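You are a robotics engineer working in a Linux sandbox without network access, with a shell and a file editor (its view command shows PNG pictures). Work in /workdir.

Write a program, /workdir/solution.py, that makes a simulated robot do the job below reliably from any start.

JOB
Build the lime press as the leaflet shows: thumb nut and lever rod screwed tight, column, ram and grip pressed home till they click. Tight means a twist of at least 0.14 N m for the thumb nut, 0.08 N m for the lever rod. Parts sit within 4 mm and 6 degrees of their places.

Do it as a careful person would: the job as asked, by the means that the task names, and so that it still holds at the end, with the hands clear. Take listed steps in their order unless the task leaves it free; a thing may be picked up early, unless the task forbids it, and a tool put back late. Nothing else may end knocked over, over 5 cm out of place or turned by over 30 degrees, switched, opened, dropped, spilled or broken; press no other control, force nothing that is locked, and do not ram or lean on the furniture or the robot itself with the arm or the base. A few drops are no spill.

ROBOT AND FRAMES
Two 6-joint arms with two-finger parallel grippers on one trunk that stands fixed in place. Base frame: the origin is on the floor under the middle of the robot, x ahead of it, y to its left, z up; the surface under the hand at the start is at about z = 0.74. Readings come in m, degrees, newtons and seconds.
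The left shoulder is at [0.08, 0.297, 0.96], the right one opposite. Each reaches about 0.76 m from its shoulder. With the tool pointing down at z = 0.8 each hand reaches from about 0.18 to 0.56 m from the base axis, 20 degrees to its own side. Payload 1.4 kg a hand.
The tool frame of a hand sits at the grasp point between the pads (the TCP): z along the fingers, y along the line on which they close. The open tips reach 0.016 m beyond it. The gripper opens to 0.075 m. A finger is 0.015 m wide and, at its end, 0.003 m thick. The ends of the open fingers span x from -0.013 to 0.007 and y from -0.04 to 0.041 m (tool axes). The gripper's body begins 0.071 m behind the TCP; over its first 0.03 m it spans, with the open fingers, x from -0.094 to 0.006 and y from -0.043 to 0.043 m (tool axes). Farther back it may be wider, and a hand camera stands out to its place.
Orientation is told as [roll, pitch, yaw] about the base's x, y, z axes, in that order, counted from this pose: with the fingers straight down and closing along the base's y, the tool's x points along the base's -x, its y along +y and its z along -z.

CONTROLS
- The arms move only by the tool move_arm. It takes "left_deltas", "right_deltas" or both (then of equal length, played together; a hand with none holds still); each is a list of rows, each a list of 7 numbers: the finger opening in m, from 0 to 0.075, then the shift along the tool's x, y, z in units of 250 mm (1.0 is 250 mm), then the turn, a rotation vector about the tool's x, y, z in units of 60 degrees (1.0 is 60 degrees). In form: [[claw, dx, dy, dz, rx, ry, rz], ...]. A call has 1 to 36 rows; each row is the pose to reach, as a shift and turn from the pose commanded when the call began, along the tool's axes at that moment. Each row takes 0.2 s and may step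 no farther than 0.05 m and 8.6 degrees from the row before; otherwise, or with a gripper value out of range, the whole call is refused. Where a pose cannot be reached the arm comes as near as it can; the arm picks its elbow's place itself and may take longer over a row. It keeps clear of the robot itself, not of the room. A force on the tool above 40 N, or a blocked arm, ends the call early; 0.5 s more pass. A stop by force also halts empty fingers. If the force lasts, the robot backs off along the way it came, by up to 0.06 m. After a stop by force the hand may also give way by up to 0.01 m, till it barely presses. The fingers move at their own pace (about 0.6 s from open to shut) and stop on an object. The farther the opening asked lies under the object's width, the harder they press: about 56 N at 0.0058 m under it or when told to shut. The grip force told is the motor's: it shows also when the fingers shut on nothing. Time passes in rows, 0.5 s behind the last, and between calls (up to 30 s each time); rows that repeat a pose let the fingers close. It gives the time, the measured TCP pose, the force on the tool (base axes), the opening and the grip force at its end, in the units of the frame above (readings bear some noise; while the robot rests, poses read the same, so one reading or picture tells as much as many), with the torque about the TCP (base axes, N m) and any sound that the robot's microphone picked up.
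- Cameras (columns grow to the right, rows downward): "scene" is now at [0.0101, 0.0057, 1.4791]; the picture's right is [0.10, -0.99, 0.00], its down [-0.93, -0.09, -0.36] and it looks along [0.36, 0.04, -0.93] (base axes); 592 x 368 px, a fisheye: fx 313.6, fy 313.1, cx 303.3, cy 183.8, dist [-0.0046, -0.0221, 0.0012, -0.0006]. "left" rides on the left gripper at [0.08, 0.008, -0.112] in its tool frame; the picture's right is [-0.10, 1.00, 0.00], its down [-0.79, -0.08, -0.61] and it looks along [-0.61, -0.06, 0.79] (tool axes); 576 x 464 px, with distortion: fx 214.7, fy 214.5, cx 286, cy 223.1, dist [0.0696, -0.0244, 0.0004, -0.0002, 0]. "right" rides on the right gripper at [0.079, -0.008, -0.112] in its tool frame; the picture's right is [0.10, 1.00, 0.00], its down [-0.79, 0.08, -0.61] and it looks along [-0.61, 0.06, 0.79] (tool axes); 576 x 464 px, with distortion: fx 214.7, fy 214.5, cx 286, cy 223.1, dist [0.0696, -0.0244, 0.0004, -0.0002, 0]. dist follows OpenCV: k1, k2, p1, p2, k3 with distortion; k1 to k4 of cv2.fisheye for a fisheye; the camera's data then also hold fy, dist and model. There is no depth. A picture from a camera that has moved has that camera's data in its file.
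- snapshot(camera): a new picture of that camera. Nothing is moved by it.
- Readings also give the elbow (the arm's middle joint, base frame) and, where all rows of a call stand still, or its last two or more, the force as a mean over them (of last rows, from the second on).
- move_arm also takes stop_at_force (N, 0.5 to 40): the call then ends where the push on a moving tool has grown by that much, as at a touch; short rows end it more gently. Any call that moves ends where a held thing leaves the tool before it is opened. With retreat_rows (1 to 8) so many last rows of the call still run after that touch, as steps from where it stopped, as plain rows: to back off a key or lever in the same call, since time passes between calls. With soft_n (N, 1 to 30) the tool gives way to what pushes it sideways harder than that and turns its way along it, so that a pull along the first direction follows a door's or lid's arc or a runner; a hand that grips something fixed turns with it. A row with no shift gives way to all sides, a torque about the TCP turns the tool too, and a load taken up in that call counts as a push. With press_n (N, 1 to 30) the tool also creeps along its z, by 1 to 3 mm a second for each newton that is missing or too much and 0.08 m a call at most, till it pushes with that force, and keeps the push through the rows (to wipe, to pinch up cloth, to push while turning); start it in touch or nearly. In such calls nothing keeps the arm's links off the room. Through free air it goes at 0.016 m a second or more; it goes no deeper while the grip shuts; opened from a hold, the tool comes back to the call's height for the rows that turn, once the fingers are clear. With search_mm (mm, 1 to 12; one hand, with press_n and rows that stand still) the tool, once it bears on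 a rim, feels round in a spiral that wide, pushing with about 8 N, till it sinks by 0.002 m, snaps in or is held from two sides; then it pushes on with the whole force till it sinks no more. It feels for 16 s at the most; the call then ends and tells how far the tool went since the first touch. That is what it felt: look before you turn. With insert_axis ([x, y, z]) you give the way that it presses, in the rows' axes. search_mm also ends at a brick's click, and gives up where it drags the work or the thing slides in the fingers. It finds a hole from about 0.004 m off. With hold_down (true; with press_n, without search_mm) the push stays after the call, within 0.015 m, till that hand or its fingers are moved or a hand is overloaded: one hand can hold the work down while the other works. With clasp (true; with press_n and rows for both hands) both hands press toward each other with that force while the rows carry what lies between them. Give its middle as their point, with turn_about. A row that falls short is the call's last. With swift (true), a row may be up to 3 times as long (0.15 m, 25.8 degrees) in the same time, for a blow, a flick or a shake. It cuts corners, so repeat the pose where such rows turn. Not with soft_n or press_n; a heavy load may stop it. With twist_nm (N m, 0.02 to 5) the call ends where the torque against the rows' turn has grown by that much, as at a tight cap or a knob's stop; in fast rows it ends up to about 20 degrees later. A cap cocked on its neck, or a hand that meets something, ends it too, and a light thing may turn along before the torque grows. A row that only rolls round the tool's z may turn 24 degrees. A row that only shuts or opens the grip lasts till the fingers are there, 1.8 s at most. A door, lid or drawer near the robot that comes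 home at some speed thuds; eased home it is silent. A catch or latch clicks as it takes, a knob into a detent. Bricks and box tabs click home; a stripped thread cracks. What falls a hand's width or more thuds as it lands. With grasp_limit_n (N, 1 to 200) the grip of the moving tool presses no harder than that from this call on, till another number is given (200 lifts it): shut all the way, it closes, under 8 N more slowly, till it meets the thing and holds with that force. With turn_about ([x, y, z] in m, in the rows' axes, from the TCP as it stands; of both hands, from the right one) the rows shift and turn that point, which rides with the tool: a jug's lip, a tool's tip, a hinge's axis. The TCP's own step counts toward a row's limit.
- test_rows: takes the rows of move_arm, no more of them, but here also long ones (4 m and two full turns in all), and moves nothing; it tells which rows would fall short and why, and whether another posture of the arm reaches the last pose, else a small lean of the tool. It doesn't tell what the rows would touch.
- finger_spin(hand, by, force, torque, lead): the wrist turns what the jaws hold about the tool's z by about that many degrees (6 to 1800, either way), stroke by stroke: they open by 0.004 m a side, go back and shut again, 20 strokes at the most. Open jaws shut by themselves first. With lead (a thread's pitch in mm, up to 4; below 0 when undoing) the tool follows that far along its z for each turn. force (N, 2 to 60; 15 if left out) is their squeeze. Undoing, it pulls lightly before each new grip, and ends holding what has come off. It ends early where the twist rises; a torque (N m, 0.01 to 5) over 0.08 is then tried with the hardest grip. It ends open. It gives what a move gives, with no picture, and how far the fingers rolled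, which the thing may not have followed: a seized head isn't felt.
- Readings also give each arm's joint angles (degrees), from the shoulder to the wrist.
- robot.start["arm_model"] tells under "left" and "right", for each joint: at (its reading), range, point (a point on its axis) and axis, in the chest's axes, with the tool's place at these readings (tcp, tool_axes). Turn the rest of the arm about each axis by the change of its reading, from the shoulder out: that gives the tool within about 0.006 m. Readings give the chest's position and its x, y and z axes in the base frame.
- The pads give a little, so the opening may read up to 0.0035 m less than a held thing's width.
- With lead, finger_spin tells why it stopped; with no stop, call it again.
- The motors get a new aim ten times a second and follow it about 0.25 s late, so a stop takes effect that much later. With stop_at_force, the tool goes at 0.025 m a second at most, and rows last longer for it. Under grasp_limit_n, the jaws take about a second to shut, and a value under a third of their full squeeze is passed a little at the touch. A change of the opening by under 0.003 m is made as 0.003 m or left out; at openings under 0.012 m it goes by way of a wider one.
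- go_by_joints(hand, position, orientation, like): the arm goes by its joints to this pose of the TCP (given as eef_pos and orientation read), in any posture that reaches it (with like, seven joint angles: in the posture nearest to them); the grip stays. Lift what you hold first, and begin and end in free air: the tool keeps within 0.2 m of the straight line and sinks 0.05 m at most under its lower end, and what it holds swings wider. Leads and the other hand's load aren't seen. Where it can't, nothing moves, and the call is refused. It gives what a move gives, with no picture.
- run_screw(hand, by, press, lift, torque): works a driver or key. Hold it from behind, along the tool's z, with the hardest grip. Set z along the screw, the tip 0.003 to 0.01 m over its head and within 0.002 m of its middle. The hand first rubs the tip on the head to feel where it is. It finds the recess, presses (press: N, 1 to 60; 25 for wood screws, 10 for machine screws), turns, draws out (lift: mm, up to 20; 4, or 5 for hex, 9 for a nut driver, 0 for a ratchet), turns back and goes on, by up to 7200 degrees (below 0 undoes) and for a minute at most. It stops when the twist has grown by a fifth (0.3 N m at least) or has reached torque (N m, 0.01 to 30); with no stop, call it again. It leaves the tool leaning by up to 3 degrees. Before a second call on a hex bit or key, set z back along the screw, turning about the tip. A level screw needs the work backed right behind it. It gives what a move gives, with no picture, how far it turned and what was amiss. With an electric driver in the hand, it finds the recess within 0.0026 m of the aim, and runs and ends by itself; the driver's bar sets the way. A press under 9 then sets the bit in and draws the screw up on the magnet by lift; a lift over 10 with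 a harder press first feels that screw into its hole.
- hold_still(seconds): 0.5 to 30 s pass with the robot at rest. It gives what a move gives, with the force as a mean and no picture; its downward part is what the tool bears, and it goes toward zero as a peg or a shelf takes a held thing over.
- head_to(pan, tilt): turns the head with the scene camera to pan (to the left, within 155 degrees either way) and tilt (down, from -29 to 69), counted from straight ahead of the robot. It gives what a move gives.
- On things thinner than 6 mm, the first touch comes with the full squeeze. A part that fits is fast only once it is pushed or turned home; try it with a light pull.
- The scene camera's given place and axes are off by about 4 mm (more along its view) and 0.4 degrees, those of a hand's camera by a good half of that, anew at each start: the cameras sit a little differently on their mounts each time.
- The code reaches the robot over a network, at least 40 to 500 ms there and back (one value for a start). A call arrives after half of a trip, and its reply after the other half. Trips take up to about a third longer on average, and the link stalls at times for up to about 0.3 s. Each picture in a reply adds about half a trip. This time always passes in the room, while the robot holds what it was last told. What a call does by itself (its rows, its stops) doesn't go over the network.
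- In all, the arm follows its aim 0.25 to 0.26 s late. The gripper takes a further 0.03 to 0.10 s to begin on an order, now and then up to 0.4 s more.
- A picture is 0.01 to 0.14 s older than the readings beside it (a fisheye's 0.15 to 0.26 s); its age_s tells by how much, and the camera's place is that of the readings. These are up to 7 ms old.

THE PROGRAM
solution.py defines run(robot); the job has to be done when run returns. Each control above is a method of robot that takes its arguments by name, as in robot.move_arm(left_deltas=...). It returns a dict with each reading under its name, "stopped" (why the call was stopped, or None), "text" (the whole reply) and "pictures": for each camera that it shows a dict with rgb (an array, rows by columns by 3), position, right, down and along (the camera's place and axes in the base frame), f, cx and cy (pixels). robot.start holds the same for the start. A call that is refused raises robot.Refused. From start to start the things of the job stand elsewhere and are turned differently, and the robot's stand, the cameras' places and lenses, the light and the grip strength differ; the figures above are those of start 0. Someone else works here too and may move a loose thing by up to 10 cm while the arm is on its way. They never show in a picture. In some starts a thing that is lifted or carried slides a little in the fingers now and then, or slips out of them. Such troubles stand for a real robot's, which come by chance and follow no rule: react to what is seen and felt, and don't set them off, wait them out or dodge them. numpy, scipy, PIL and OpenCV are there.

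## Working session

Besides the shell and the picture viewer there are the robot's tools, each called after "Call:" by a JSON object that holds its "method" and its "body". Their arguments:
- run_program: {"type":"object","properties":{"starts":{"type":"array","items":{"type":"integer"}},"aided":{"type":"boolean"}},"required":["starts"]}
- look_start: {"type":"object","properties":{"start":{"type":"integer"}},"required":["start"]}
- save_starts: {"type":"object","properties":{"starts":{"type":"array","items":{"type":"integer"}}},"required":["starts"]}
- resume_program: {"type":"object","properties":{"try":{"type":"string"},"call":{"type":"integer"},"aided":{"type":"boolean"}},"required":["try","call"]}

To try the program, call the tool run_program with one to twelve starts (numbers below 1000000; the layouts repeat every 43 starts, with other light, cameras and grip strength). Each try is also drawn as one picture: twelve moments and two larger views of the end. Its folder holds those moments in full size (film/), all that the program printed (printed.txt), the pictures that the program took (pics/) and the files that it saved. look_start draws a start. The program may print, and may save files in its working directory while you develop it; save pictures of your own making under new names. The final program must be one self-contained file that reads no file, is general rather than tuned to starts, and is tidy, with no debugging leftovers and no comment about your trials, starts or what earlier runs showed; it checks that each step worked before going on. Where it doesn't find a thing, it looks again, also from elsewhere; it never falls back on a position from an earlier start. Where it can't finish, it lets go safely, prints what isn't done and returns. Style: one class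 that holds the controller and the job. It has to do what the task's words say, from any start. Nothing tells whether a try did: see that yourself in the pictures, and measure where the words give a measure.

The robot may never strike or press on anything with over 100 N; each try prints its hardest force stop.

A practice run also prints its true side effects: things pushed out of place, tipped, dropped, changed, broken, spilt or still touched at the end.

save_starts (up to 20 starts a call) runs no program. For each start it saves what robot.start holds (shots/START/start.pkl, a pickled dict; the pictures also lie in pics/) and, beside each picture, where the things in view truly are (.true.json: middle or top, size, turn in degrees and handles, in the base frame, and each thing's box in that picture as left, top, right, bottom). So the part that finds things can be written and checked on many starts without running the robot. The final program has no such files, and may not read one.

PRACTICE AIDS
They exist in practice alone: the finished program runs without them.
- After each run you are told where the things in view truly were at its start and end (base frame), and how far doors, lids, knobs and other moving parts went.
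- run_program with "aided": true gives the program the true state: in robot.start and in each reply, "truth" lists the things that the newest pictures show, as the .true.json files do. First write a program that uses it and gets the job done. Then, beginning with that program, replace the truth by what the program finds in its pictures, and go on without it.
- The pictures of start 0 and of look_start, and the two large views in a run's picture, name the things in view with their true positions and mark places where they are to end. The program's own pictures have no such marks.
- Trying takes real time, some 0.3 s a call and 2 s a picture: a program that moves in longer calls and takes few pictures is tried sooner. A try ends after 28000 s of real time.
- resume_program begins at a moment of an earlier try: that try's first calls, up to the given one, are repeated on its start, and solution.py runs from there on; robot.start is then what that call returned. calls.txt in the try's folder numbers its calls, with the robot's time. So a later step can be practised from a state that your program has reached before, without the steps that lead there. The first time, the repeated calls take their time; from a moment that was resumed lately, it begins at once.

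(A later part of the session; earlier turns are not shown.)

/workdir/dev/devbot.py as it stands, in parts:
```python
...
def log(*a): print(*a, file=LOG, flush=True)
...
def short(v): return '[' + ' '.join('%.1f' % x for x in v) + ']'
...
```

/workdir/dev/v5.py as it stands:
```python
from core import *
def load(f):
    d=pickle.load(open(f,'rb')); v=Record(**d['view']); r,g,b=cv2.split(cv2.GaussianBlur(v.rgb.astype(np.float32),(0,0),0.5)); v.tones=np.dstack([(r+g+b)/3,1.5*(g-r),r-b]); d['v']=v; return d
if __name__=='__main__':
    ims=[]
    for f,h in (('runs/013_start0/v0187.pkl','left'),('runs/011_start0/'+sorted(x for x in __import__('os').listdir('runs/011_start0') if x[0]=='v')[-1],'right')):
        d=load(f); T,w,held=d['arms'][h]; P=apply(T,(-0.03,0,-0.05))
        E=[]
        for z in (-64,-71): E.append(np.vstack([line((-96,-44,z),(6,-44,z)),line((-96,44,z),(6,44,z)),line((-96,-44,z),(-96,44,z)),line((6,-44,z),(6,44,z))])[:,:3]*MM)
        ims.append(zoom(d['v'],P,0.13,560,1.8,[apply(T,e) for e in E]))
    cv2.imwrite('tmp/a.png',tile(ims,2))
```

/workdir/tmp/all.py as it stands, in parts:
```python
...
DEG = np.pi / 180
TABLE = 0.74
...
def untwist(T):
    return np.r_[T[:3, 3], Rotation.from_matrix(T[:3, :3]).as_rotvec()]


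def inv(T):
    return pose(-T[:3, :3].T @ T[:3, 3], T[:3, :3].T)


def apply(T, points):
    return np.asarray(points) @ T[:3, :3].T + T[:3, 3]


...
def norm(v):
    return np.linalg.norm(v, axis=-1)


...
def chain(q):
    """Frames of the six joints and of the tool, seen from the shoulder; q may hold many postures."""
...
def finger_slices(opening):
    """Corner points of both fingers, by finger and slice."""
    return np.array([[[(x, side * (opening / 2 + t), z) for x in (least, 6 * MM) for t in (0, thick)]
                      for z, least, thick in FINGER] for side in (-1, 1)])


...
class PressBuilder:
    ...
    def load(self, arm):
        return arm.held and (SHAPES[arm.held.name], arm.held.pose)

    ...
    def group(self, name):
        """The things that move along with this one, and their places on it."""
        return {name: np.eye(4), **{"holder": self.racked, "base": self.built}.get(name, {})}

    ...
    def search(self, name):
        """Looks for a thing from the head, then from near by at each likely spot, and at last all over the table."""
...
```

Call:
{"method": "run_program", "body": {"starts": [20,21,22,23,24,25,26,27,28,29,30,31], "aided": false}}

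```text
start 20: the program ran to its end; ended at 1421 s after 745 calls; force stops 0; side effects: none; picture: runs/034_start20/film.png
truly, at the start (base frame, m): juice cup middle [0.303, 0.174, 0.767], turned -34.0 degrees; ring arm middle [0.592, 0.309, 0.757], turned -46.0 degrees; funnel middle [0.525, -0.173, 0.784], turned -100.0 degrees; strainer cone middle [0.407, 0.161, 0.752], turned 91.0 degrees; pressing dome middle [0.403, -0.105, 0.76], turned 21.0 degrees; spacer sleeve middle [0.496, 0.168, 0.759], turned 9.0 degrees; gear head middle [0.346, 0.277, 0.756], turned 59.0 degrees; square column middle [0.536, -0.108, 0.853], turned -100.0 degrees; thumb nut middle [0.323, 0.1, 0.749], turned -98.0 degrees; ram middle [0.515, -0.226, 0.797], turned -100.0 degrees; lever rod middle [0.508, -0.265, 0.803], turned -100.0 degrees; lever grip middle [0.298, -0.314, 0.752], turned -124.0 degrees; press base middle [0.445, 0.03, 0.764], turned -90.0 degrees; parts holder middle [0.524, -0.179, 0.767], turned -100.0 degrees
truly, at the end (base frame, m): juice cup middle [0.419, 0.03, 0.787], turned -154.0 degrees; ring arm middle [0.449, 0.03, 0.856], turned -90.0 degrees; funnel middle [0.42, 0.03, 0.841], turned -149.0 degrees; strainer cone middle [0.419, 0.031, 0.867], turned 88.0 degrees; pressing dome middle [0.421, 0.031, 0.878], turned -9.0 degrees; spacer sleeve middle [0.495, 0.03, 0.893], turned 90.0 degrees; gear head middle [0.459, 0.019, 0.927], turned -90.0 degrees; square column middle [0.495, 0.03, 0.859], turned 180.0 degrees; thumb nut middle [0.495, 0.03, 0.953], turned -53.0 degrees; ram middle [0.42, 0.031, 0.929], turned -152.0 degrees; lever rod middle [0.454, 0.003, 0.973], turned -30.0 degrees; lever grip middle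 [0.453, 0.003, 1.007], turned 156.0 degrees; crank middle [0.499, 0.618, 0.762], turned -82.0 degrees; bearing block middle [0.5, 0.725, 0.752], turned -84.0 degrees
built 12

start 21: the program ran to its end; ended at 2066 s after 903 calls; force stops 0; side effects: none; picture: runs/034_start21/film.png
truly, at the start (base frame, m): juice cup middle [0.27, 0.393, 0.767], turned -173.0 degrees; ring arm middle [0.56, 0.354, 0.757], turned -150.0 degrees; funnel middle [0.481, -0.103, 0.784], turned -91.0 degrees; strainer cone middle [0.215, 0.069, 0.752], turned -94.0 degrees; pressing dome middle [0.366, -0.141, 0.76], turned -148.0 degrees; spacer sleeve middle [0.272, 0.324, 0.759], turned -77.0 degrees; gear head middle [0.363, 0.378, 0.756], turned 25.0 degrees; square column middle [0.482, -0.037, 0.853], turned -91.0 degrees; thumb nut middle [0.383, 0.276, 0.749], turned 172.0 degrees; ram middle [0.48, -0.157, 0.797], turned -91.0 degrees; lever rod middle [0.479, -0.197, 0.803], turned -91.0 degrees; lever grip middle [0.375, -0.222, 0.752], turned -4.0 degrees; press base middle [0.395, 0.13, 0.764], turned -90.0 degrees; parts holder middle [0.481, -0.109, 0.767], turned -91.0 degrees
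truly, at the end (base frame, m): juice cup middle [0.369, 0.13, 0.787], turned 108.0 degrees; ring arm middle [0.399, 0.13, 0.856], turned -90.0 degrees; funnel middle [0.371, 0.129, 0.841], turned -148.0 degrees; strainer cone middle [0.371, 0.13, 0.867], turned 118.0 degrees; pressing dome middle [0.371, 0.131, 0.878], turned -179.0 degrees; spacer sleeve middle [0.445, 0.13, 0.893], turned 0.0 degrees; gear head middle [0.409, 0.119, 0.927], turned -90.0 degrees; square column middle [0.445, 0.13, 0.859], turned -90.0 degrees; thumb nut middle [0.445, 0.13, 0.953], turned -125.0 degrees; ram middle [0.37, 0.13, 0.929], turned -45.0 degrees; lever rod middle [0.404, 0.103, 0.972], turned -90.0 degrees; lever grip middle [0.403, 0.102, 1.006], turned -76.0 degrees; crank middle [0.449, 0.718, 0.762], turned -82.0 degrees
Trouble: the cup is not where it was
built 12

start 22: the program ran to its end; ended at 1523 s after 759 calls; force stops 0; side effects: none; picture: runs/034_start22/film.png
truly, at the start (base frame, m): juice cup middle [0.269, 0.37, 0.767], turned -59.0 degrees; ring arm middle [0.462, 0.337, 0.757], turned -169.0 degrees; funnel middle [0.458, -0.197, 0.784], turned -96.0 degrees; strainer cone middle [0.211, 0.06, 0.752], turned 166.0 degrees; pressing dome middle [0.278, -0.197, 0.76], turned -14.0 degrees; spacer sleeve middle [0.195, 0.231, 0.759], turned -145.0 degrees; gear head middle [0.466, 0.201, 0.756], turned 94.0 degrees; square column middle [0.466, -0.132, 0.853], turned -96.0 degrees; thumb nut middle [0.342, -0.022, 0.749], turned -27.0 degrees; ram middle [0.452, -0.251, 0.797], turned -96.0 degrees; lever rod middle [0.448, -0.291, 0.803], turned -96.0 degrees; lever grip middle [0.365, -0.203, 0.752], turned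 66.0 degrees; press base middle [0.395, 0.08, 0.764], turned -90.0 degrees; parts holder middle [0.458, -0.203, 0.767], turned -96.0 degrees; crank middle [0.449, 0.668, 0.762], turned -82.0 degrees
truly, at the end (base frame, m): juice cup middle [0.369, 0.081, 0.787], turned -149.0 degrees; ring arm middle [0.399, 0.08, 0.856], turned -90.0 degrees; funnel middle [0.37, 0.08, 0.841], turned -146.0 degrees; strainer cone middle [0.37, 0.08, 0.867], turned 121.0 degrees; pressing dome middle [0.371, 0.08, 0.878], turned 62.0 degrees; spacer sleeve middle [0.445, 0.08, 0.893], turned -180.0 degrees; gear head middle [0.409, 0.069, 0.927], turned -90.0 degrees; square column middle [0.445, 0.08, 0.859], turned -90.0 degrees; thumb nut middle [0.445, 0.08, 0.953], turned 5.0 degrees; ram middle [0.37, 0.08, 0.929], turned 1.0 degrees; lever rod middle [0.404, 0.054, 0.973], turned -30.0 degrees; lever grip middle [0.403, 0.053, 1.007], turned -152.0 degrees; crank middle [0.449, 0.668, 0.762], turned -82.0 degrees; bearing block middle [0.45, 0.775, 0.752], turned -84.0 degrees; steel comb middle [0.549, 0.653, 0.781], turned -90.0 degrees
built 12

start 23: the program ran to its end; ended at 1522 s after 648 calls; force stops 0; side effects: none; picture: runs/034_start23/film.png
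truly, at the start (base frame, m): juice cup middle [0.237, -0.095, 0.767], turned 176.0 degrees; ring arm middle [0.502, 0.14, 0.757], turned 17.0 degrees; funnel middle [0.421, -0.3, 0.784], turned -102.0 degrees; strainer cone middle [0.332, 0.123, 0.752], turned 86.0 degrees; pressing dome middle [0.579, -0.332, 0.76], turned -119.0 degrees; spacer sleeve middle [0.28, 0.019, 0.759], turned -95.0 degrees; gear head middle [0.382, 0.227, 0.756], turned 1.0 degrees; square column middle [0.434, -0.235, 0.853], turned -102.0 degrees; thumb nut middle [0.542, -0.066, 0.749], turned 0.0 degrees; ram middle [0.409, -0.352, 0.797], turned -102.0 degrees; lever rod middle [0.401, -0.391, 0.803], turned -102.0 degrees; lever grip middle [0.273, -0.211, 0.752], turned -79.0 degrees; press base middle [0.395, -0.07, 0.764], turned -90.0 degrees; parts holder middle [0.419, -0.305, 0.767], turned -102.0 degrees; leaflet middle [0.705, 0.0, 0.873], turned -99.0 degrees
truly, at the end (base frame, m): juice cup middle [0.369, -0.07, 0.787], turned -124.0 degrees; ring arm middle [0.399, -0.07, 0.856], turned -90.0 degrees; funnel middle [0.371, -0.07, 0.841], turned -29.0 degrees; strainer cone middle [0.37, -0.07, 0.867], turned 123.0 degrees; pressing dome middle [0.371, -0.069, 0.878], turned -28.0 degrees; gear head middle [0.409, -0.08, 0.927], turned -90.0 degrees; square column middle [0.445, -0.07, 0.859], turned -90.0 degrees; thumb nut middle [0.445, -0.07, 0.953], turned -60.0 degrees; ram middle [0.37, -0.069, 0.929], turned -15.0 degrees; lever rod middle [0.404, -0.096, 0.973], turned -60.0 degrees; lever grip middle [0.403, -0.096, 1.007], turned -167.0 degrees; crank middle [0.449, 0.518, 0.762], turned -82.0 degrees; bearing block middle [0.45, 0.625, 0.752],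 turned -84.0 degrees; bearing block middle [0.45, 0.68, 0.752], turned -96.0 degrees; steel comb middle [0.549, 0.617, 0.781], turned -90.0 degrees; steel comb middle [0.549, 0.503, 0.781], turned -90.0 degrees
Trouble: the left arm fell short: stopped in row 6 (left hand): the held thing left the tool; the commanded pose is now the measured one
built 12

start 24: the program ran to its end; ended at 1436 s after 682 calls; force stops 1, the hardest at 42 N; side effects: none; picture: runs/034_start24/film.png
truly, at the start (base frame, m): juice cup middle [0.236, 0.178, 0.767], turned 78.0 degrees; ring arm middle [0.458, 0.19, 0.757], turned -82.0 degrees; funnel middle [0.457, -0.182, 0.784], turned -88.0 degrees; strainer cone middle [0.311, 0.346, 0.752], turned -176.0 degrees; pressing dome middle [0.334, -0.247, 0.76], turned 153.0 degrees; spacer sleeve middle [0.207, 0.035, 0.759], turned 169.0 degrees; gear head middle [0.337, 0.216, 0.756], turned 2.0 degrees; square column middle [0.454, -0.116, 0.853], turned -88.0 degrees; thumb nut middle [0.276, -0.09, 0.749], turned 32.0 degrees; ram middle [0.458, -0.236, 0.797], turned -88.0 degrees; lever rod middle [0.46, -0.276, 0.803], turned -88.0 degrees; lever grip middle [0.544, -0.108, 0.752], turned 152.0 degrees; press base middle [0.395, 0.03, 0.764], turned -90.0 degrees; parts holder middle [0.457, -0.188, 0.767], turned -88.0 degrees; leaflet middle [0.704, 0.081, 0.873], turned -97.0 degrees; crank middle [0.449, 0.618, 0.762], turned -82.0 degrees
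truly, at the end (base frame, m): juice cup middle [0.369, 0.031, 0.787], turned 3.0 degrees; ring arm middle [0.399, 0.03, 0.856], turned -90.0 degrees; funnel middle [0.37, 0.029, 0.841], turned -17.0 degrees; strainer cone middle [0.37, 0.03, 0.867], turned 154.0 degrees; pressing dome middle [0.371, 0.03, 0.878], turned 108.0 degrees; spacer sleeve middle [0.445, 0.03, 0.893], turned -90.0 degrees; gear head middle [0.409, 0.019, 0.927], turned -90.0 degrees; square column middle [0.445, 0.03, 0.859], turned -90.0 degrees; thumb nut middle [0.445, 0.03, 0.953], turned 121.0 degrees; ram middle [0.37, 0.03, 0.929], turned 0.0 degrees; lever rod middle [0.403, 0.003, 0.972], turned -16.0 degrees; lever grip middle [0.402, 0.002, 1.006], turned -126.0 degrees; crank middle [0.449, 0.618, 0.762], turned -82.0 degrees; bearing block middle [0.45, 0.725, 0.752], turned -84.0 degrees; bearing block middle [0.45, 0.78, 0.752], turned -96.0 degrees; steel comb middle [0.549, 0.603, 0.781], turned -90.0 degrees
Trouble: the right arm fell short: stopped in row 1 (right hand): the force on the tool passed its limit at 42 N (the readings are from after the stop); the commanded pose is now the measured one
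built 12

start 25: the program ran to its end; ended at 1754 s after 830 calls; force stops 0; side effects: none; picture: runs/034_start25/film.png
truly, at the start (base frame, m): juice cup middle [0.375, 0.162, 0.767], turned 38.0 degrees; ring arm middle [0.57, 0.239, 0.757], turned 34.0 degrees; funnel middle [0.531, -0.231, 0.784], turned -90.0 degrees; strainer cone middle [0.432, 0.268, 0.752], turned -159.0 degrees; pressing dome middle [0.469, -0.083, 0.76], turned -20.0 degrees; spacer sleeve middle [0.622, 0.13, 0.759], turned 131.0 degrees; gear head middle [0.462, 0.452, 0.756], turned 24.0 degrees; square column middle [0.53, -0.165, 0.853], turned -90.0 degrees; thumb nut middle [0.386, -0.074, 0.749], turned -13.0 degrees; ram middle [0.531, -0.285, 0.797], turned -90.0 degrees; lever rod middle [0.531, -0.325, 0.803], turned -90.0 degrees; lever grip middle [0.33, 0.076, 0.752], turned -53.0 degrees; parts holder middle [0.531, -0.237, 0.767], turned -90.0 degrees; press base middle [0.495, 0.03, 0.764], turned -90.0 degrees
truly, at the end (base frame, m): juice cup middle [0.47, 0.03, 0.787], turned 52.0 degrees; ring arm middle [0.499, 0.03, 0.856], turned -90.0 degrees; funnel middle [0.471, 0.029, 0.841], turned -29.0 degrees; strainer cone middle [0.47, 0.03, 0.867], turned 172.0 degrees; pressing dome middle [0.471, 0.03, 0.878], turned -4.0 degrees; spacer sleeve middle [0.545, 0.03, 0.893], turned 180.0 degrees; gear head middle [0.509, 0.019, 0.927], turned -90.0 degrees; square column middle [0.545, 0.03, 0.859], turned 180.0 degrees; thumb nut middle [0.545, 0.03, 0.953], turned -42.0 degrees; ram middle [0.47, 0.03, 0.929], turned -1.0 degrees; lever rod middle [0.504, 0.003, 0.973], turned 15.0 degrees; lever grip middle [0.503, 0.003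, 1.007], turned -151.0 degrees
Trouble: the holder is not where it was
Trouble: the holder is not where it was
Trouble: the holder is not where it was
Trouble: the holder is not where it was
Trouble: the right arm fell short: stopped in row 4 (right hand): the arm was blocked; the commanded pose is now the measured one
built 12

start 26: the program ran to its end; ended at 1846 s after 773 calls; force stops 0; side effects: none; picture: runs/034_start26/film.png
truly, at the start (base frame, m): juice cup middle [0.458, 0.068, 0.767], turned 154.0 degrees; ring arm middle [0.587, 0.09, 0.757], turned -174.0 degrees; funnel middle [0.558, -0.344, 0.784], turned -76.0 degrees; strainer cone middle [0.377, -0.079, 0.752], turned -167.0 degrees; pressing dome middle [0.374, -0.403, 0.76], turned 168.0 degrees; spacer sleeve middle [0.453, -0.186, 0.759], turned 86.0 degrees; gear head middle [0.497, 0.231, 0.756], turned 72.0 degrees; square column middle [0.542, -0.28, 0.853], turned -76.0 degrees; ram middle [0.571, -0.396, 0.797], turned -76.0 degrees; lever rod middle [0.58, -0.435, 0.803], turned -76.0 degrees; lever grip middle [0.445, -0.299, 0.752], turned 129.0 degrees; press base middle [0.545, -0.07, 0.764], turned -90.0 degrees; parts holder middle [0.559, -0.349, 0.767], turned -76.0 degrees
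truly, at the end (base frame, m): juice cup middle [0.519, -0.07, 0.787], turned 109.0 degrees; ring arm middle [0.549, -0.07, 0.856], turned -90.0 degrees; funnel middle [0.521, -0.071, 0.841], turned -13.0 degrees; strainer cone middle [0.521, -0.071, 0.867], turned 89.0 degrees; pressing dome middle [0.521, -0.07, 0.878], turned -83.0 degrees; spacer sleeve middle [0.595, -0.07, 0.893], turned 90.0 degrees; gear head middle [0.559, -0.081, 0.927], turned -90.0 degrees; square column middle [0.595, -0.07, 0.859], turned -90.0 degrees; thumb nut middle [0.595, -0.07, 0.953], turned -20.0 degrees; ram middle [0.52, -0.07, 0.929], turned 4.0 degrees; lever rod middle [0.554, -0.097, 0.973], turned 0.0 degrees; lever grip middle [0.553, -0.097, 1.007], turned 164.0 degrees
Trouble: the ring arm is not where it was
Trouble: the right arm fell short: stopped in row 5 (right hand): the held thing left the tool; the commanded pose is now the measured one
Trouble: the right arm cannot reach that far
built 12

start 27: the program ran to its end; ended at 1509 s after 712 calls; force stops 0; side effects: none; picture: runs/034_start27/film.png
truly, at the start (base frame, m): juice cup middle [0.458, 0.093, 0.767], turned -69.0 degrees; ring arm middle [0.532, 0.271, 0.757], turned 81.0 degrees; funnel middle [0.437, -0.3, 0.784], turned -89.0 degrees; strainer cone middle [0.305, 0.118, 0.752], turned -165.0 degrees; pressing dome middle [0.322, -0.209, 0.76], turned -149.0 degrees; spacer sleeve middle [0.391, 0.062, 0.759], turned -20.0 degrees; gear head middle [0.396, 0.239, 0.756], turned 90.0 degrees; square column middle [0.436, -0.234, 0.853], turned -89.0 degrees; thumb nut middle [0.278, -0.074, 0.749], turned -121.0 degrees; ram middle [0.438, -0.354, 0.797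], turned -89.0 degrees; lever rod middle [0.439, -0.394, 0.803], turned -89.0 degrees; lever grip middle [0.576, -0.145, 0.752], turned 85.0 degrees; press base middle [0.445, -0.07, 0.764], turned -90.0 degrees; parts holder middle [0.437, -0.306, 0.767], turned -89.0 degrees
truly, at the end (base frame, m): juice cup middle [0.42, -0.07, 0.787], turned -144.0 degrees; ring arm middle [0.449, -0.071, 0.856], turned -90.0 degrees; funnel middle [0.421, -0.07, 0.841], turned -147.0 degrees; strainer cone middle [0.42, -0.07, 0.867], turned -60.0 degrees; pressing dome middle [0.421, -0.07, 0.878], turned -162.0 degrees; spacer sleeve middle [0.495, -0.07, 0.893], turned 0.0 degrees; gear head middle [0.459, -0.081, 0.927], turned -90.0 degrees; square column middle [0.495, -0.07, 0.859], turned -90.0 degrees; thumb nut middle [0.495, -0.07, 0.953], turned 114.0 degrees; ram middle [0.42, -0.07, 0.929], turned 1.0 degrees; lever rod middle [0.454, -0.097, 0.972], turned -14.0 degrees; lever grip middle [0.453, -0.098, 1.006], turned -136.0 degrees; crank middle [0.499, 0.518, 0.762], turned -82.0 degrees; bearing block middle [0.5, 0.625, 0.752], turned -84.0 degrees; bearing block middle [0.5, 0.68, 0.752], turned -96.0 degrees
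built 12

start 28: the program ran to its end; ended at 1622 s after 809 calls; force stops 0; side effects: none; picture: runs/034_start28/film.png
truly, at the start (base frame, m): juice cup middle [0.309, -0.108, 0.767], turned 120.0 degrees; ring arm middle [0.585, 0.187, 0.757], turned 35.0 degrees; funnel middle [0.568, -0.165, 0.784], turned -120.0 degrees; strainer cone middle [0.448, 0.166, 0.752], turned -59.0 degrees; pressing dome middle [0.409, -0.207, 0.76], turned -114.0 degrees; spacer sleeve middle [0.359, 0.067, 0.759], turned -49.0 degrees; gear head middle [0.433, 0.356, 0.756], turned -27.0 degrees; square column middle [0.601, -0.108, 0.853], turned -120.0 degrees; thumb nut middle [0.406, -0.111, 0.749], turned 114.0 degrees; ram middle [0.542, -0.212, 0.797], turned -120.0 degrees; lever rod middle [0.522, -0.247, 0.803], turned -120.0 degrees; lever grip middle [0.459, -0.329, 0.752], turned 56.0 degrees; press base middle [0.495, 0.03, 0.764], turned -90.0 degrees
truly, at the end (base frame, m): juice cup middle [0.469, 0.031, 0.787], turned -105.0 degrees; ring arm middle [0.499, 0.03, 0.856], turned -90.0 degrees; funnel middle [0.471, 0.031, 0.841], turned 178.0 degrees; strainer cone middle [0.471, 0.03, 0.867], turned -5.0 degrees; pressing dome middle [0.471, 0.031, 0.878], turned -10.0 degrees; spacer sleeve middle [0.545, 0.03, 0.893], turned 0.0 degrees; gear head middle [0.509, 0.02, 0.927], turned -90.0 degrees; square column middle [0.545, 0.03, 0.859], turned -90.0 degrees; thumb nut middle [0.545, 0.03, 0.953], turned 100.0 degrees; ram middle [0.47, 0.031, 0.929], turned -164.0 degrees; lever rod middle [0.503, 0.003, 0.972], turned -151.0 degrees; lever grip middle [0.502, 0.002, 1.006], turned -138.0 degrees; crank middle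 [0.549, 0.618, 0.762], turned -82.0 degrees
Trouble: the holder is not where it was
Trouble: the strainer is not where it was
built 12

start 29: the program ran to its end; ended at 1509 s after 693 calls; force stops 0; side effects: none; picture: runs/034_start29/film.png
truly, at the start (base frame, m): juice cup middle [0.466, 0.178, 0.767], turned -166.0 degrees; ring arm middle [0.508, 0.312, 0.757], turned 164.0 degrees; funnel middle [0.564, -0.254, 0.784], turned -91.0 degrees; strainer cone middle [0.341, 0.175, 0.752], turned -90.0 degrees; pressing dome middle [0.282, -0.11, 0.76], turned 158.0 degrees; spacer sleeve middle [0.26, 0.202, 0.759], turned 96.0 degrees; gear head middle [0.372, 0.32, 0.756], turned -109.0 degrees; square column middle [0.565, -0.189, 0.853], turned -91.0 degrees; thumb nut middle [0.254, 0.124, 0.749], turned -103.0 degrees; ram middle [0.562, -0.308, 0.797], turned -91.0 degrees; lever rod middle [0.562, -0.348, 0.803], turned -91.0 degrees; lever grip middle [0.37, -0.112, 0.752], turned -58.0 degrees; press base middle [0.445, 0.03, 0.764], turned -90.0 degrees; parts holder middle [0.564, -0.26, 0.767], turned -91.0 degrees; leaflet middle [0.735, 0.143, 0.873], turned -97.0 degrees
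truly, at the end (base frame, m): juice cup middle [0.419, 0.03, 0.787], turned -125.0 degrees; ring arm middle [0.449, 0.03, 0.856], turned -90.0 degrees; funnel middle [0.42, 0.031, 0.841], turned -17.0 degrees; strainer cone middle [0.42, 0.03, 0.867], turned -150.0 degrees; pressing dome middle [0.421, 0.031, 0.878], turned -109.0 degrees; spacer sleeve middle [0.495, 0.03, 0.893], turned 180.0 degrees; gear head middle [0.459, 0.02, 0.927], turned -90.0 degrees; square column middle [0.495, 0.03, 0.859], turned -90.0 degrees; thumb nut middle [0.495, 0.03, 0.953], turned -21.0 degrees; ram middle [0.42, 0.031, 0.929], turned -15.0 degrees; lever rod middle [0.453, 0.004, 0.973], turned -30.0 degrees; lever grip middle [0.452, 0.004, 1.007], turned -137.0 degrees; crank middle [0.499, 0.618, 0.762], turned -82.0 degrees; bearing block middle [0.5, 0.725, 0.752], turned -84.0 degrees
Trouble: the cup is not where it was
built 12

start 30: the program ran to its end; ended at 1813 s after 891 calls; force stops 0; side effects: none; picture: runs/034_start30/film.png
truly, at the start (base frame, m): juice cup middle [0.26, -0.119, 0.767], turned -47.0 degrees; ring arm middle [0.485, 0.116, 0.757], turned 112.0 degrees; funnel middle [0.507, -0.35, 0.784], turned -87.0 degrees; strainer cone middle [0.34, 0.076, 0.752], turned 167.0 degrees; pressing dome middle [0.405, -0.309, 0.76], turned -145.0 degrees; spacer sleeve middle [0.575, -0.176, 0.759], turned 123.0 degrees; gear head middle [0.473, 0.249, 0.756], turned 72.0 degrees; square column middle [0.504, -0.284, 0.853], turned -87.0 degrees; thumb nut middle [0.59, -0.395, 0.749], turned 53.0 degrees; ram middle [0.51, -0.404, 0.797], turned -87.0 degrees; lever rod middle [0.512, -0.444, 0.803], turned -87.0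 degrees; lever grip middle [0.245, -0.251, 0.752], turned 87.0 degrees; press base middle [0.445, -0.07, 0.764], turned -90.0 degrees; parts holder middle [0.508, -0.356, 0.767], turned -87.0 degrees
truly, at the end (base frame, m): juice cup middle [0.419, -0.07, 0.787], turned 43.0 degrees; ring arm middle [0.449, -0.07, 0.856], turned -91.0 degrees; funnel middle [0.421, -0.07, 0.841], turned -14.0 degrees; strainer cone middle [0.42, -0.07, 0.867], turned -104.0 degrees; pressing dome middle [0.421, -0.069, 0.878], turned -40.0 degrees; gear head middle [0.459, -0.08, 0.927], turned -91.0 degrees; square column middle [0.495, -0.07, 0.859], turned -91.0 degrees; thumb nut middle [0.495, -0.07, 0.953], turned 68.0 degrees; ram middle [0.42, -0.069, 0.929], turned 16.0 degrees; lever rod middle [0.453, -0.096, 0.973], turned -14.0 degrees; lever grip middle [0.452, -0.096, 1.007], turned 129.0 degrees; crank middle [0.499, 0.518, 0.762], turned -82.0 degrees; bearing block middle [0.5, 0.625, 0.752], turned -84.0 degrees; bearing block middle [0.5, 0.68, 0.752], turned -96.0 degrees
built 12

start 31: the program ran to its end; ended at 1657 s after 844 calls; force stops 0; side effects: none; picture: runs/034_start31/film.png
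truly, at the start (base frame, m): juice cup middle [0.33, -0.033, 0.767], turned 22.0 degrees; ring arm middle [0.618, 0.273, 0.757], turned 75.0 degrees; funnel middle [0.568, -0.276, 0.784], turned -89.0 degrees; strainer cone middle [0.472, 0.333, 0.752], turned 158.0 degrees; pressing dome middle [0.306, -0.311, 0.76], turned 171.0 degrees; spacer sleeve middle [0.345, 0.244, 0.759], turned 92.0 degrees; gear head middle [0.427, 0.16, 0.756], turned -160.0 degrees; square column middle [0.567, -0.21, 0.853], turned -89.0 degrees; thumb nut middle [0.335, 0.066, 0.749], turned 145.0 degrees; ram middle [0.57, -0.33, 0.797], turned -89.0 degrees; lever rod middle [0.57, -0.37, 0.803], turned -89.0 degrees; lever grip middle [0.386, -0.339, 0.752], turned -120.0 degrees; press base middle [0.495, -0.02, 0.764], turned -90.0 degrees; parts holder middle [0.569, -0.282, 0.767], turned -89.0 degrees
truly, at the end (base frame, m): juice cup middle [0.469, -0.02, 0.787], turned -98.0 degrees; ring arm middle [0.499, -0.02, 0.856], turned -90.0 degrees; funnel middle [0.471, -0.02, 0.841], turned -137.0 degrees; strainer cone middle [0.47, -0.019, 0.867], turned 127.0 degrees; pressing dome middle [0.471, -0.019, 0.878], turned -173.0 degrees; spacer sleeve middle [0.545, -0.02, 0.893], turned 0.0 degrees; gear head middle [0.509, -0.031, 0.927], turned -90.0 degrees; square column middle [0.545, -0.02, 0.859], turned -90.0 degrees; thumb nut middle [0.545, -0.02, 0.953], turned 91.0 degrees; ram middle [0.47, -0.019, 0.929], turned 1.0 degrees; lever rod middle [0.504, -0.047, 0.973], turned 0.0 degrees; lever grip middle [0.503, -0.047, 1.007], turned -122.0 degrees
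Trouble: no clear way for the right arm
Trouble: the left arm fell short: stopped in row 7 (left hand): the held thing left the tool; the commanded pose is now the measured one
built 12
```

```bash
cd /workdir && for s in 24 25 26 31; do echo == $s; grep -v '== state' runs/034_start$s/log.txt | grep -B3 -A2 '!!!' | cut -c1-150; done
```

```text
== 24
--- grip  right (1, 120, 0) score 2.7 stop [283.9 -206.0 88.3 88.3] cpu 1.7 t 1308.5
   part 624 grip error None -> None P0/0 gr75/78 P0/0 gr34/67
   >> 641 ['stopped in row 1 (right hand): the force on the tool passed its limit at 42 N (the readings are from after the stop); the commanded pose i
!!! trouble 642 the right arm fell short: stopped in row 1 (right hand): the force on the tool passed its limit at 42 N (the readings are from after t
--- grip  right (0, 65, 0) score 4.2 stop None cpu 0.4 t 1358.0
   part 645 grip error None -> None P65/176 gr84/78 P65/176 gr57/85
== 25
survey {'holder': None, 'ring arm': None, 'gear head': None, 'sleeve': None, 'grip': None, 'cup': None, 'strainer': None, 'dome': None, 'nut': None} T
--- column  right (0, 55, 0) score 5.0 stop None cpu 0.2 t 143.6
   part 47 column error None -> None P64/39 ho0/0 co62/206
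!!! trouble 47 the holder is not where it was
   search holder 48 None
   found None tilt 0 true tilt None holder~0.53 holder~0.53 holder~0.20 holder~0.26
--- column  left (0, 78, 0) score 4.2 stop None cpu 0.2 t 207.3
   part 61 column error None -> None P0/0 ho0/0 co56/140
!!! trouble 61 the holder is not where it was
   search holder 61 None
   found None tilt 0 true tilt None holder~0.52 holder~0.52 holder~0.20 holder~0.24
--- column  left (0, 78, 0) score 4.2 stop None cpu 0.2 t 265.6
   part 75 column error None -> None P0/0 ho0/0 co66/137
!!! trouble 75 the holder is not where it was
   search holder 75 None
   found None tilt 0 true tilt None holder~0.53 holder~0.53 holder~0.21 holder~0.20 holder~0.21
--- column  right (0, 55, 0) score 4.0 stop None cpu 0.2 t 325.5
   part 88 column error None -> None P64/34 ho0/0 co63/205
!!! trouble 88 the holder is not where it was
   search holder 88 None
   found None tilt 0 true tilt None holder~0.53 holder~0.53 holder~0.21 holder~0.22
--
   press 9 814 [-3.3 -2.5 -6.1 -0.5 -0.2 -0.2] F [0.8, 0.3, 8.6] w 0.0234
   press 14 815 [-4.5 -2.8 -11.2 -0.7 0.4 -0.2] F [-0.7, -0.3, 15.3] w 0.0234
   >> 816 ['heard: snap', 'stopped in row 4 (right hand): the arm was blocked; the commanded pose is now the measured one']
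!!! trouble 817 the right arm fell short: stopped in row 4 (right hand): the arm was blocked; the commanded pose is now the measured one
   load 820 touch est [-1.3 -1.1 -1.6 1.7 -2.4 -0.1] true None ba47/234 ba50/315 gr63/42 gr68/67 ro49/59 ro68/44 worth 0.60
   lowered 820 [-1.3 -1.1 -1.6 1.7 -2.4 -0.1] F [0.9, -0.5, 0.9] w 0.0237
== 26
   seated cup True [-0.7 -0.4 -0.2 0.2 0.6 0.1] true None P55/277 cu58/128 P59/288 cu53/128 P55/281 cu58/128 P59/288 cu53/128
--- ring arm  right (0, 45, 90) score 2.8 stop [403.4 123.4 0.0 0.0] cpu 1.5 t 274.1
   part 107 ring arm error None -> None P46/264 ri14/420
!!! trouble 107 the ring arm is not where it was
   search ring arm 107 None
   found None tilt 0 true tilt None ring arm~0.11 ring arm~0.62 ring arm~0.17 ring arm~0.21 ring arm~0.24 ring arm~0.47 ring arm~0.20 ring arm~0.62 ri
--
--- ring arm  right (1, 45, 0) score 4.3 stop None cpu 0.1 t 392.6
   part 143 ring arm error None -> None P46/270 ri47/354
   >> 151 ['stopped in row 5 (right hand): the held thing left the tool; the commanded pose is now the measured one']
!!! trouble 152 the right arm fell short: stopped in row 5 (right hand): the held thing left the tool; the commanded pose is now the measured one
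   search ring arm 154 None
   found None tilt 0 true tilt None ring arm~0.20 ring arm~0.16 ring arm~0.13 ring arm~0.16 ring arm~0.18 ring arm~0.18 ring arm~0.15 ring arm~0.21 ri
--
   seated gear head True [0.3 -1.4 -0.6 0.6 -1.7 0.4] true None P43/20 ge51/229 P52/409 ge49/325 P43/20 ge52/229 P52/407 ge49/325
--- nut  right (0, 45, 0) score 2.5 stop [426.2 167.1 0.0 0.0] cpu 0.5 t 1014.0
   part 413 nut error None -> None P0/0 nu47/105
!!! trouble 418 the right arm cannot reach that far
   load 424  est [3.5 -2.1 46.3 0.2 -1.0 0.1] true None ba48/251 ba47/359 nu49/68 nu53/40 worth 0.50
   load 427  est [2.7 0.5 25.6 0.4 -0.1 0.3] true None ba47/286 ba48/359 nu54/68 nu61/20 worth 0.59
== 31
   press 0 71 [-0.4 1.6 -0.0 0.1 0.2 0.3] F [-0.9, -0.5, 0.1] w 0.0177
   seated column True [0.1 -0.3 -0.2 0.0 0.2 0.4] true None P56/87 co46/228 P63/481 co61/179 P55/86 co47/226 P62/484 co61/179
--- cup  right (0, 35, 0) score 5.7 stop None cpu 0.3 t 206.0
!!! trouble 76 no clear way for the right arm
--- cup  right (0, 35, 0) score 5.7 stop None cpu 0.4 t 218.8
   part 80 cup error None -> None P54/136 cu51/168
--
--- ring arm  left (1, 45, 0) score 4.2 stop None cpu 0.1 t 342.1
   part 144 ring arm error None -> None P52/357 ri52/367
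   >> 151 ['stopped in row 7 (left hand): the held thing left the tool; the commanded pose is now the measured one']
!!! trouble 152 the left arm fell short: stopped in row 7 (left hand): the held thing left the tool; the commanded pose is now the measured one
   search ring arm 154 None
   found None tilt 0 true tilt None ring arm~0.25 ring arm~0.24 ring arm~0.17 ring arm~0.18 ring arm~0.24 ring arm~0.25 ring arm~0.21 ring arm~0.18 ri
```

```bash
cd /workdir && export OMP_NUM_THREADS=1 OPENBLAS_NUM_THREADS=1; cat > dev/tr.py <<'E'
"""tr.py run n0 n1"""
from off import *
T=pickle.load(open(f'runs/{sys.argv[1]}/trace.pkl','rb'))
for t in T:
    if int(sys.argv[2])<=t['n']<=int(sys.argv[3]):
        tool=t['tool']; low=apply(tool,finger_slices(t['w']).reshape(-1,3))[:,2].min()-TABLE
        print(t['n'],t['side'][0],t['who'],short(tool[:3,3]*1e3),'z',short(tool[:3,2]),'y.z %.2f'%tool[2,1],'low %.1f'%(low*1e3),'F',t['F'],'w',t['w'],'lag',short((t['aim']-t['q'])/DEG))
E
python3 dev/tr.py 034_start24 625 644; python3 dev/tr.py 034_start25 808 822
```

```text
625 r slide [545.6 -103.3 805.4] z [0.5 -0.2 -0.9] y.z -0.00 low 48.6 F [1.2, -0.4, 1.7] w 0.0428 lag [0.5 0.8 0.1 -0.1 0.8 0.4]
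626 r slide [544.7 -103.5 761.4] z [0.5 -0.2 -0.9] y.z -0.00 low 4.6 F [0.7, 0.3, 2.2] w 0.0428 lag [0.5 1.0 -0.4 0.2 0.9 0.4]
627 r grasp [543.7 -104.0 759.1] z [0.5 -0.2 -0.8] y.z -0.01 low 2.2 F [-1.3, -0.9, 0.3] w 0.0192 lag [0.3 0.8 -0.5 0.3 0.2 0.1]
628 r slide [546.2 -102.0 815.6] z [0.5 -0.3 -0.8] y.z -0.00 low 58.9 F [-0.8, -1.0, -1.8] w 0.0192 lag [0.3 -1.0 -1.2 0.6 0.6 -0.0]
631 r travel [286.6 -184.8 816.0] z [0.0 0.5 -0.8] y.z -0.01 low 59.1 F [-0.3, 0.5, -1.2] w 0.0192 lag [-0.1 -0.6 -0.1 -0.0 -0.4 -0.2]
632 r slide [282.5 -184.8 793.3] z [-0.0 0.5 -0.8] y.z 0.01 low 36.5 F [0.4, -0.8, 1.5] w 0.0192 lag [0.5 0.7 -0.3 -0.1 0.4 0.1]
633 r slide [283.9 -184.9 788.5] z [-0.0 0.5 -0.8] y.z 0.00 low 31.7 F [0.9, 0.8, 1.1] w 0.0192 lag [-0.3 0.5 -0.1 -0.1 0.3 0.1]
634 r slide [284.3 -185.3 784.4] z [-0.0 0.5 -0.9] y.z 0.00 low 27.6 F [-0.9, -0.5, 2.4] w 0.0192 lag [-0.1 0.7 0.0 -0.5 0.3 0.3]
635 r slide [284.1 -185.3 778.5] z [-0.0 0.5 -0.9] y.z 0.01 low 21.7 F [0.2, -1.1, 1.5] w 0.0192 lag [0.5 0.4 0.1 -0.3 0.3 0.2]
636 r slide [283.1 -185.1 774.3] z [-0.0 0.5 -0.8] y.z 0.01 low 17.5 F [0.4, -0.6, 0.5] w 0.0192 lag [0.5 0.6 0.2 -0.9 -0.3 0.4]
637 r slide [283.6 -185.4 768.3] z [-0.0 0.5 -0.9] y.z 0.01 low 11.5 F [0.1, 0.3, 1.2] w 0.0192 lag [0.5 0.4 0.1 -0.5 0.3 0.4]
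638 r slide [284.0 -185.0 763.9] z [-0.0 0.5 -0.8] y.z 0.00 low 7.1 F [0.2, -1.0, 1.2] w 0.0192 lag [0.5 0.5 0.2 -0.6 -0.4 0.4]
639 r slide [283.7 -185.0 758.7] z [-0.0 0.5 -0.8] y.z 0.00 low 1.9 F [-2.0, 0.1, 3.0] w 0.0192 lag [0.5 0.6 -0.1 -0.2 0.4 0.3]
640 r slide [283.9 -184.8 758.2] z [-0.0 0.5 -0.8] y.z 0.00 low 1.4 F [-3.4, -2.8, 13.0] w 0.0192 lag [0.5 1.8 0.1 -1.6 0.4 0.2]
642 r release [282.2 -184.1 758.7] z [-0.0 0.5 -0.8] y.z 0.01 low 1.7 F [0.2, 0.1, -0.4] w 0.0275 lag [-0.0 0.0 0.0 0.1 -0.2 -0.0]
643 r slide [284.6 -183.5 805.5] z [-0.0 0.5 -0.8] y.z 0.01 low 48.6 F [-0.1, -0.6, -2.0] w 0.0376 lag [0.2 -0.5 -0.7 0.5 0.2 -0.1]
644 r travel [285.8 -171.5 816.0] z [-0.0 -0.4 -0.9] y.z 0.01 low 59.2 F [-1.2, -2.8, -0.4] w 0.0435 lag [0.6 0.4 -0.2 0.2 0.7 0.4]
808 r probe [499.1 2.8 1055.3] z [0.9 0.5 0.0] y.z 0.00 low 306.8 F [1.3, 2.0, 1.2] w 0.0211 lag [-0.3 -0.8 0.1 0.8 -0.7 0.4]
809 r probe [498.5 3.4 1054.8] z [0.9 0.5 0.0] y.z 0.00 low 306.5 F [1.5, 1.8, -0.1] w 0.0211 lag [-0.3 -0.7 0.1 0.6 -0.6 0.4]
810 r probe [498.8 4.7 1049.0] z [0.9 0.5 0.0] y.z 0.01 low 301.1 F [1.2, 1.4, 2.1] w 0.0237 lag [-0.4 0.7 0.0 0.1 -0.3 0.1]
811 r press [499.1 3.6 1030.9] z [0.9 0.5 -0.0] y.z -0.00 low 284.6 F [3.6, 2.5, 1.7] w 0.0237 lag [0.0 0.7 1.0 3.2 -0.4 -0.1]
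812 r slide [500.0 3.0 1013.5] z [0.9 0.5 0.0] y.z -0.00 low 266.4 F [2.0, 1.7, 2.0] w 0.0237 lag [0.0 0.9 0.5 1.1 -0.3 -0.3]
813 r click [500.1 3.1 1013.3] z [0.9 0.5 0.0] y.z -0.00 low 266.2 F [1.3, -0.6, 2.5] w 0.0234 lag [0.0 0.9 0.5 1.1 -0.3 -0.3]
814 r press [499.6 2.9 1005.1] z [0.9 0.5 -0.0] y.z -0.00 low 259.1 F [0.8, 0.3, 8.6] w 0.0234 lag [0.0 3.4 2.9 12.0 -0.0 -0.5]
815 r press [498.7 2.7 1000.1] z [0.9 0.5 -0.0] y.z 0.00 low 253.8 F [-0.7, -0.3, 15.3] w 0.0234 lag [-0.0 5.4 4.3 19.8 -0.0 -0.5]
817 r press [501.1 3.1 1009.1] z [0.9 0.5 0.0] y.z 0.01 low 260.7 F [-0.6, -0.7, -0.9] w 0.0234 lag [0.1 0.2 0.2 -0.4 -0.0 0.1]
818 r check_grip [501.1 2.9 1009.0] z [0.9 0.5 0.0] y.z 0.01 low 260.6 F [0.9, -0.5, 0.9] w 0.0237 lag [0.1 0.2 0.1 -0.3 -0.1 0.1]
821 r click [502.9 4.4 1007.9] z [0.9 0.5 0.0] y.z 0.00 low 259.6 F [0.1, -0.2, 1.0] w 0.0234 lag [0.1 0.1 0.1 -0.3 -0.1 0.1]
822 r press [503.1 4.3 1008.2] z [0.9 0.5 0.0] y.z 0.00 low 259.8 F [-0.5, -1.5, -0.5] w 0.0234 lag [0.0 -0.1 -0.3 -0.3 -0.2 -0.0]
```

```bash
cd /workdir && export OMP_NUM_THREADS=1 OPENBLAS_NUM_THREADS=1; cat > dev/r28.py <<'E'
"""click statistics"""
from off import *
import re
out=collections.defaultdict(list)
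for run in sorted(glob.glob('runs/0[23]*')):
    try: T={t['n']:t for t in pickle.load(open(run+'/trace.pkl','rb'))}; L=open(run+'/log.txt').read()
    except Exception: continue
    for m in re.finditer(r">> (\d+) \['heard: snap'",L):
        n=int(m.group(1)); t=T.get(n) or T.get(n+1)
        if not t or not t['held']: continue
        f=re.search(r'press (\S+) %d '%n,L); d=untwist(inv(chain(t['q'])[6])@chain(t['aim'])[6])
        out[t['held'][0]].append((float(f.group(1)) if f else -1,round(np.arccos(-t['tool'][2,2])/DEG),round(norm(d[:3])*1e3),round(norm(d[3:])/DEG),run[5:]))
for k,v in out.items():
    print(k,sorted(collections.Counter(x[0] for x in v).items()),'pitch',sorted(collections.Counter(int(round(x[1],-1)) for x in v).items())); print('  ',sorted(v,key=lambda x:-x[2])[:5])
E
python3 dev/r28.py; grep -l blocked runs/*/log.txt | tr '\n' ' '
```

```text
column [(14.0, 5), (19.0, 92), (30.0, 1)] pitch [(20, 25), (30, 33), (40, 23), (50, 10), (60, 7)]
   [(30.0, 41, 175, 36, '027_start12'), (19.0, 62, 161, 30, '030_start52'), (19.0, 63, 161, 30, '033_start136'), (19.0, 62, 160, 30, '027_start9'), (19.0, 64, 160, 30, '032_start138')]
ram [(14.0, 37), (19.0, 29)] pitch [(20, 3), (30, 8), (40, 40), (50, 9), (60, 6)]
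   [(19.0, 54, 162, 29, '030_start52'), (19.0, 44, 149, 29, '034_start25'), (19.0, 46, 128, 25, '027_start12'), (19.0, 45, 126, 24, '032_start98'), (19.0, 45, 125, 24, '031_start98')]
grip [(-1, 4), (14.0, 20), (19.0, 40), (24.0, 1)] pitch [(40, 2), (50, 6), (60, 38), (70, 3), (80, 4), (90, 12)]
   [(19.0, 78, 214, 38, '031_start7'), (19.0, 84, 198, 38, '034_start29'), (19.0, 78, 189, 36, '031_start93'), (19.0, 88, 188, 36, '031_start98'), (19.0, 66, 187, 33, '027_start9')]
```

```bash
cd /workdir && for r in 027_start12 029_start6 032_start98; do grep -v '== state' runs/$r/log.txt | grep -B2 -A1 ">>.*blocked" | cut -c1-150; echo; done; grep -B3 -A1 "press 24" runs/0[23]*/log.txt | cut -c1-140
```

```text
   >> 751 ['the right forearm leant on something, up to 10 N']
   >> 752 ['the right forearm leant on something, up to 26 N']
   >> 753 ['the right forearm leant on something, up to 27 N', 'stopped in row 20 (right hand): the arm was blocked (forearm on something outside); th
!!! trouble 754 the right arm fell short: stopped in row 20 (right hand): the arm was blocked (forearm on something outside); the commanded pose is no

   press 14 709 [-4.1 0.2 -8.9 -1.1 1.1 0.3] F [-1.6, -2.6, 13.5] w 0.0219
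   press 19 710 [-6.6 -0.5 -18.8 -2.2 2.0 0.6] F [-1.9, -2.0, 16.4] w 0.0219
   >> 711 ['heard: snap', 'stopped in row 4 (right hand): the arm was blocked; the commanded pose is now the measured one']
!!! trouble 712 the right arm fell short: stopped in row 4 (right hand): the arm was blocked; the commanded pose is now the measured one

   press 9 667 [-2.3 -4.2 -4.5 -0.6 -0.9 -2.5] F [-0.2, -0.1, 10.2] w 0.0237
   press 14 668 [-2.7 -5.4 -8.3 -1.0 -1.0 -2.5] F [0.1, -1.0, 14.0] w 0.0237
   >> 669 ['heard: snap', 'stopped in row 4 (right hand): the arm was blocked; the commanded pose is now the measured one']
!!! trouble 670 the right arm fell short: stopped in row 4 (right hand): the arm was blocked; the commanded pose is now the measured one

runs/020_start0/log.txt-   press 9 [0.3 -0.4 12.3 0.0 -0.3 0.1] F [-2.2, -0.9, 4.5] w 0.0169
runs/020_start0/log.txt-   press 14 [-1.3 -1.6 11.2 -0.3 0.1 0.1] F [-2.5, -1.3, 8.9] w 0.0169
runs/020_start0/log.txt-   press 19 [-2.5 -2.5 10.5 -0.5 0.5 0.1] F [0.9, -0.5, 13.9] w 0.0169
runs/020_start0/log.txt:   press 24 [-3.8 -3.4 8.8 -0.8 0.8 0.0] F [0.2, -0.3, 19.1] w 0.0169
runs/020_start0/log.txt-   press 30 [-5.7 -4.9 3.6 -1.4 1.6 0.0] F [0.7, 1.1, 23.7] w 0.0169
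--
runs/023_start2/log.txt-   press 14 76 [-6.0 0.4 -1.5 0.0 1.1 -0.1] F [-0.6, -0.4, 10.6] w 0.0175
runs/023_start2/log.txt-   press 19 77 [-7.7 -0.1 -2.5 0.0 1.4 -0.1] F [-0.6, -0.2, 16.0] w 0.0175
runs/023_start2/log.txt-   >> 78 ['heard: snap']
runs/023_start2/log.txt:   press 24 78 [-8.6 -0.2 -4.9 -0.0 1.6 -0.1] F [0.8, -0.2, 19.7] w 0.0175
runs/023_start2/log.txt-   press 0 79 [-2.3 0.9 0.3 0.3 0.5 -0.3] F [-5.2, -2.2, -4.3] w 0.0175
--
runs/027_start12/log.txt-   press 9 72 [-7.2 1.8 1.5 0.4 1.3 0.1] F [0.9, -0.6, 7.7] w 0.0177
runs/027_start12/log.txt-   press 14 73 [-9.7 2.4 -0.7 0.5 1.7 -0.1] F [1.5, -0.1, 14.1] w 0.0177
runs/027_start12/log.txt-   press 19 74 [-12.9 3.5 -3.4 0.7 2.2 -0.2] F [1.4, 0.1, 17.4] w 0.0177
runs/027_start12/log.txt:   press 24 75 [-16.7 5.1 -9.2 1.1 3.0 -0.3] F [3.2, -1.2, 20.9] w 0.0177
runs/027_start12/log.txt-   >> 76 ['heard: snap']
--
runs/029_start59/log.txt-   press 14 824 [-6.6 -4.7 -6.6 -0.4 -1.0 46.5] F [1.0, 0.0, 13.8] w 0.0238
runs/029_start59/log.txt-   press 19 825 [-8.4 -6.0 -14.9 -0.7 0.3 46.5] F [1.6, -0.1, 16.7] w 0.0238
runs/029_start59/log.txt-   >> 826 ['heard: snap']
runs/029_start59/log.txt:   press 24 826 [-9.0 -6.3 -17.6 -0.8 0.7 46.6] F [0.6, 0.3, 21.5] w 0.0238
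runs/029_start59/log.txt-   press 0 827 [-3.2 -2.0 -2.2 -0.1 -2.3 46.4] F [-2.0, -1.2, 1.9] w 0.0238
```

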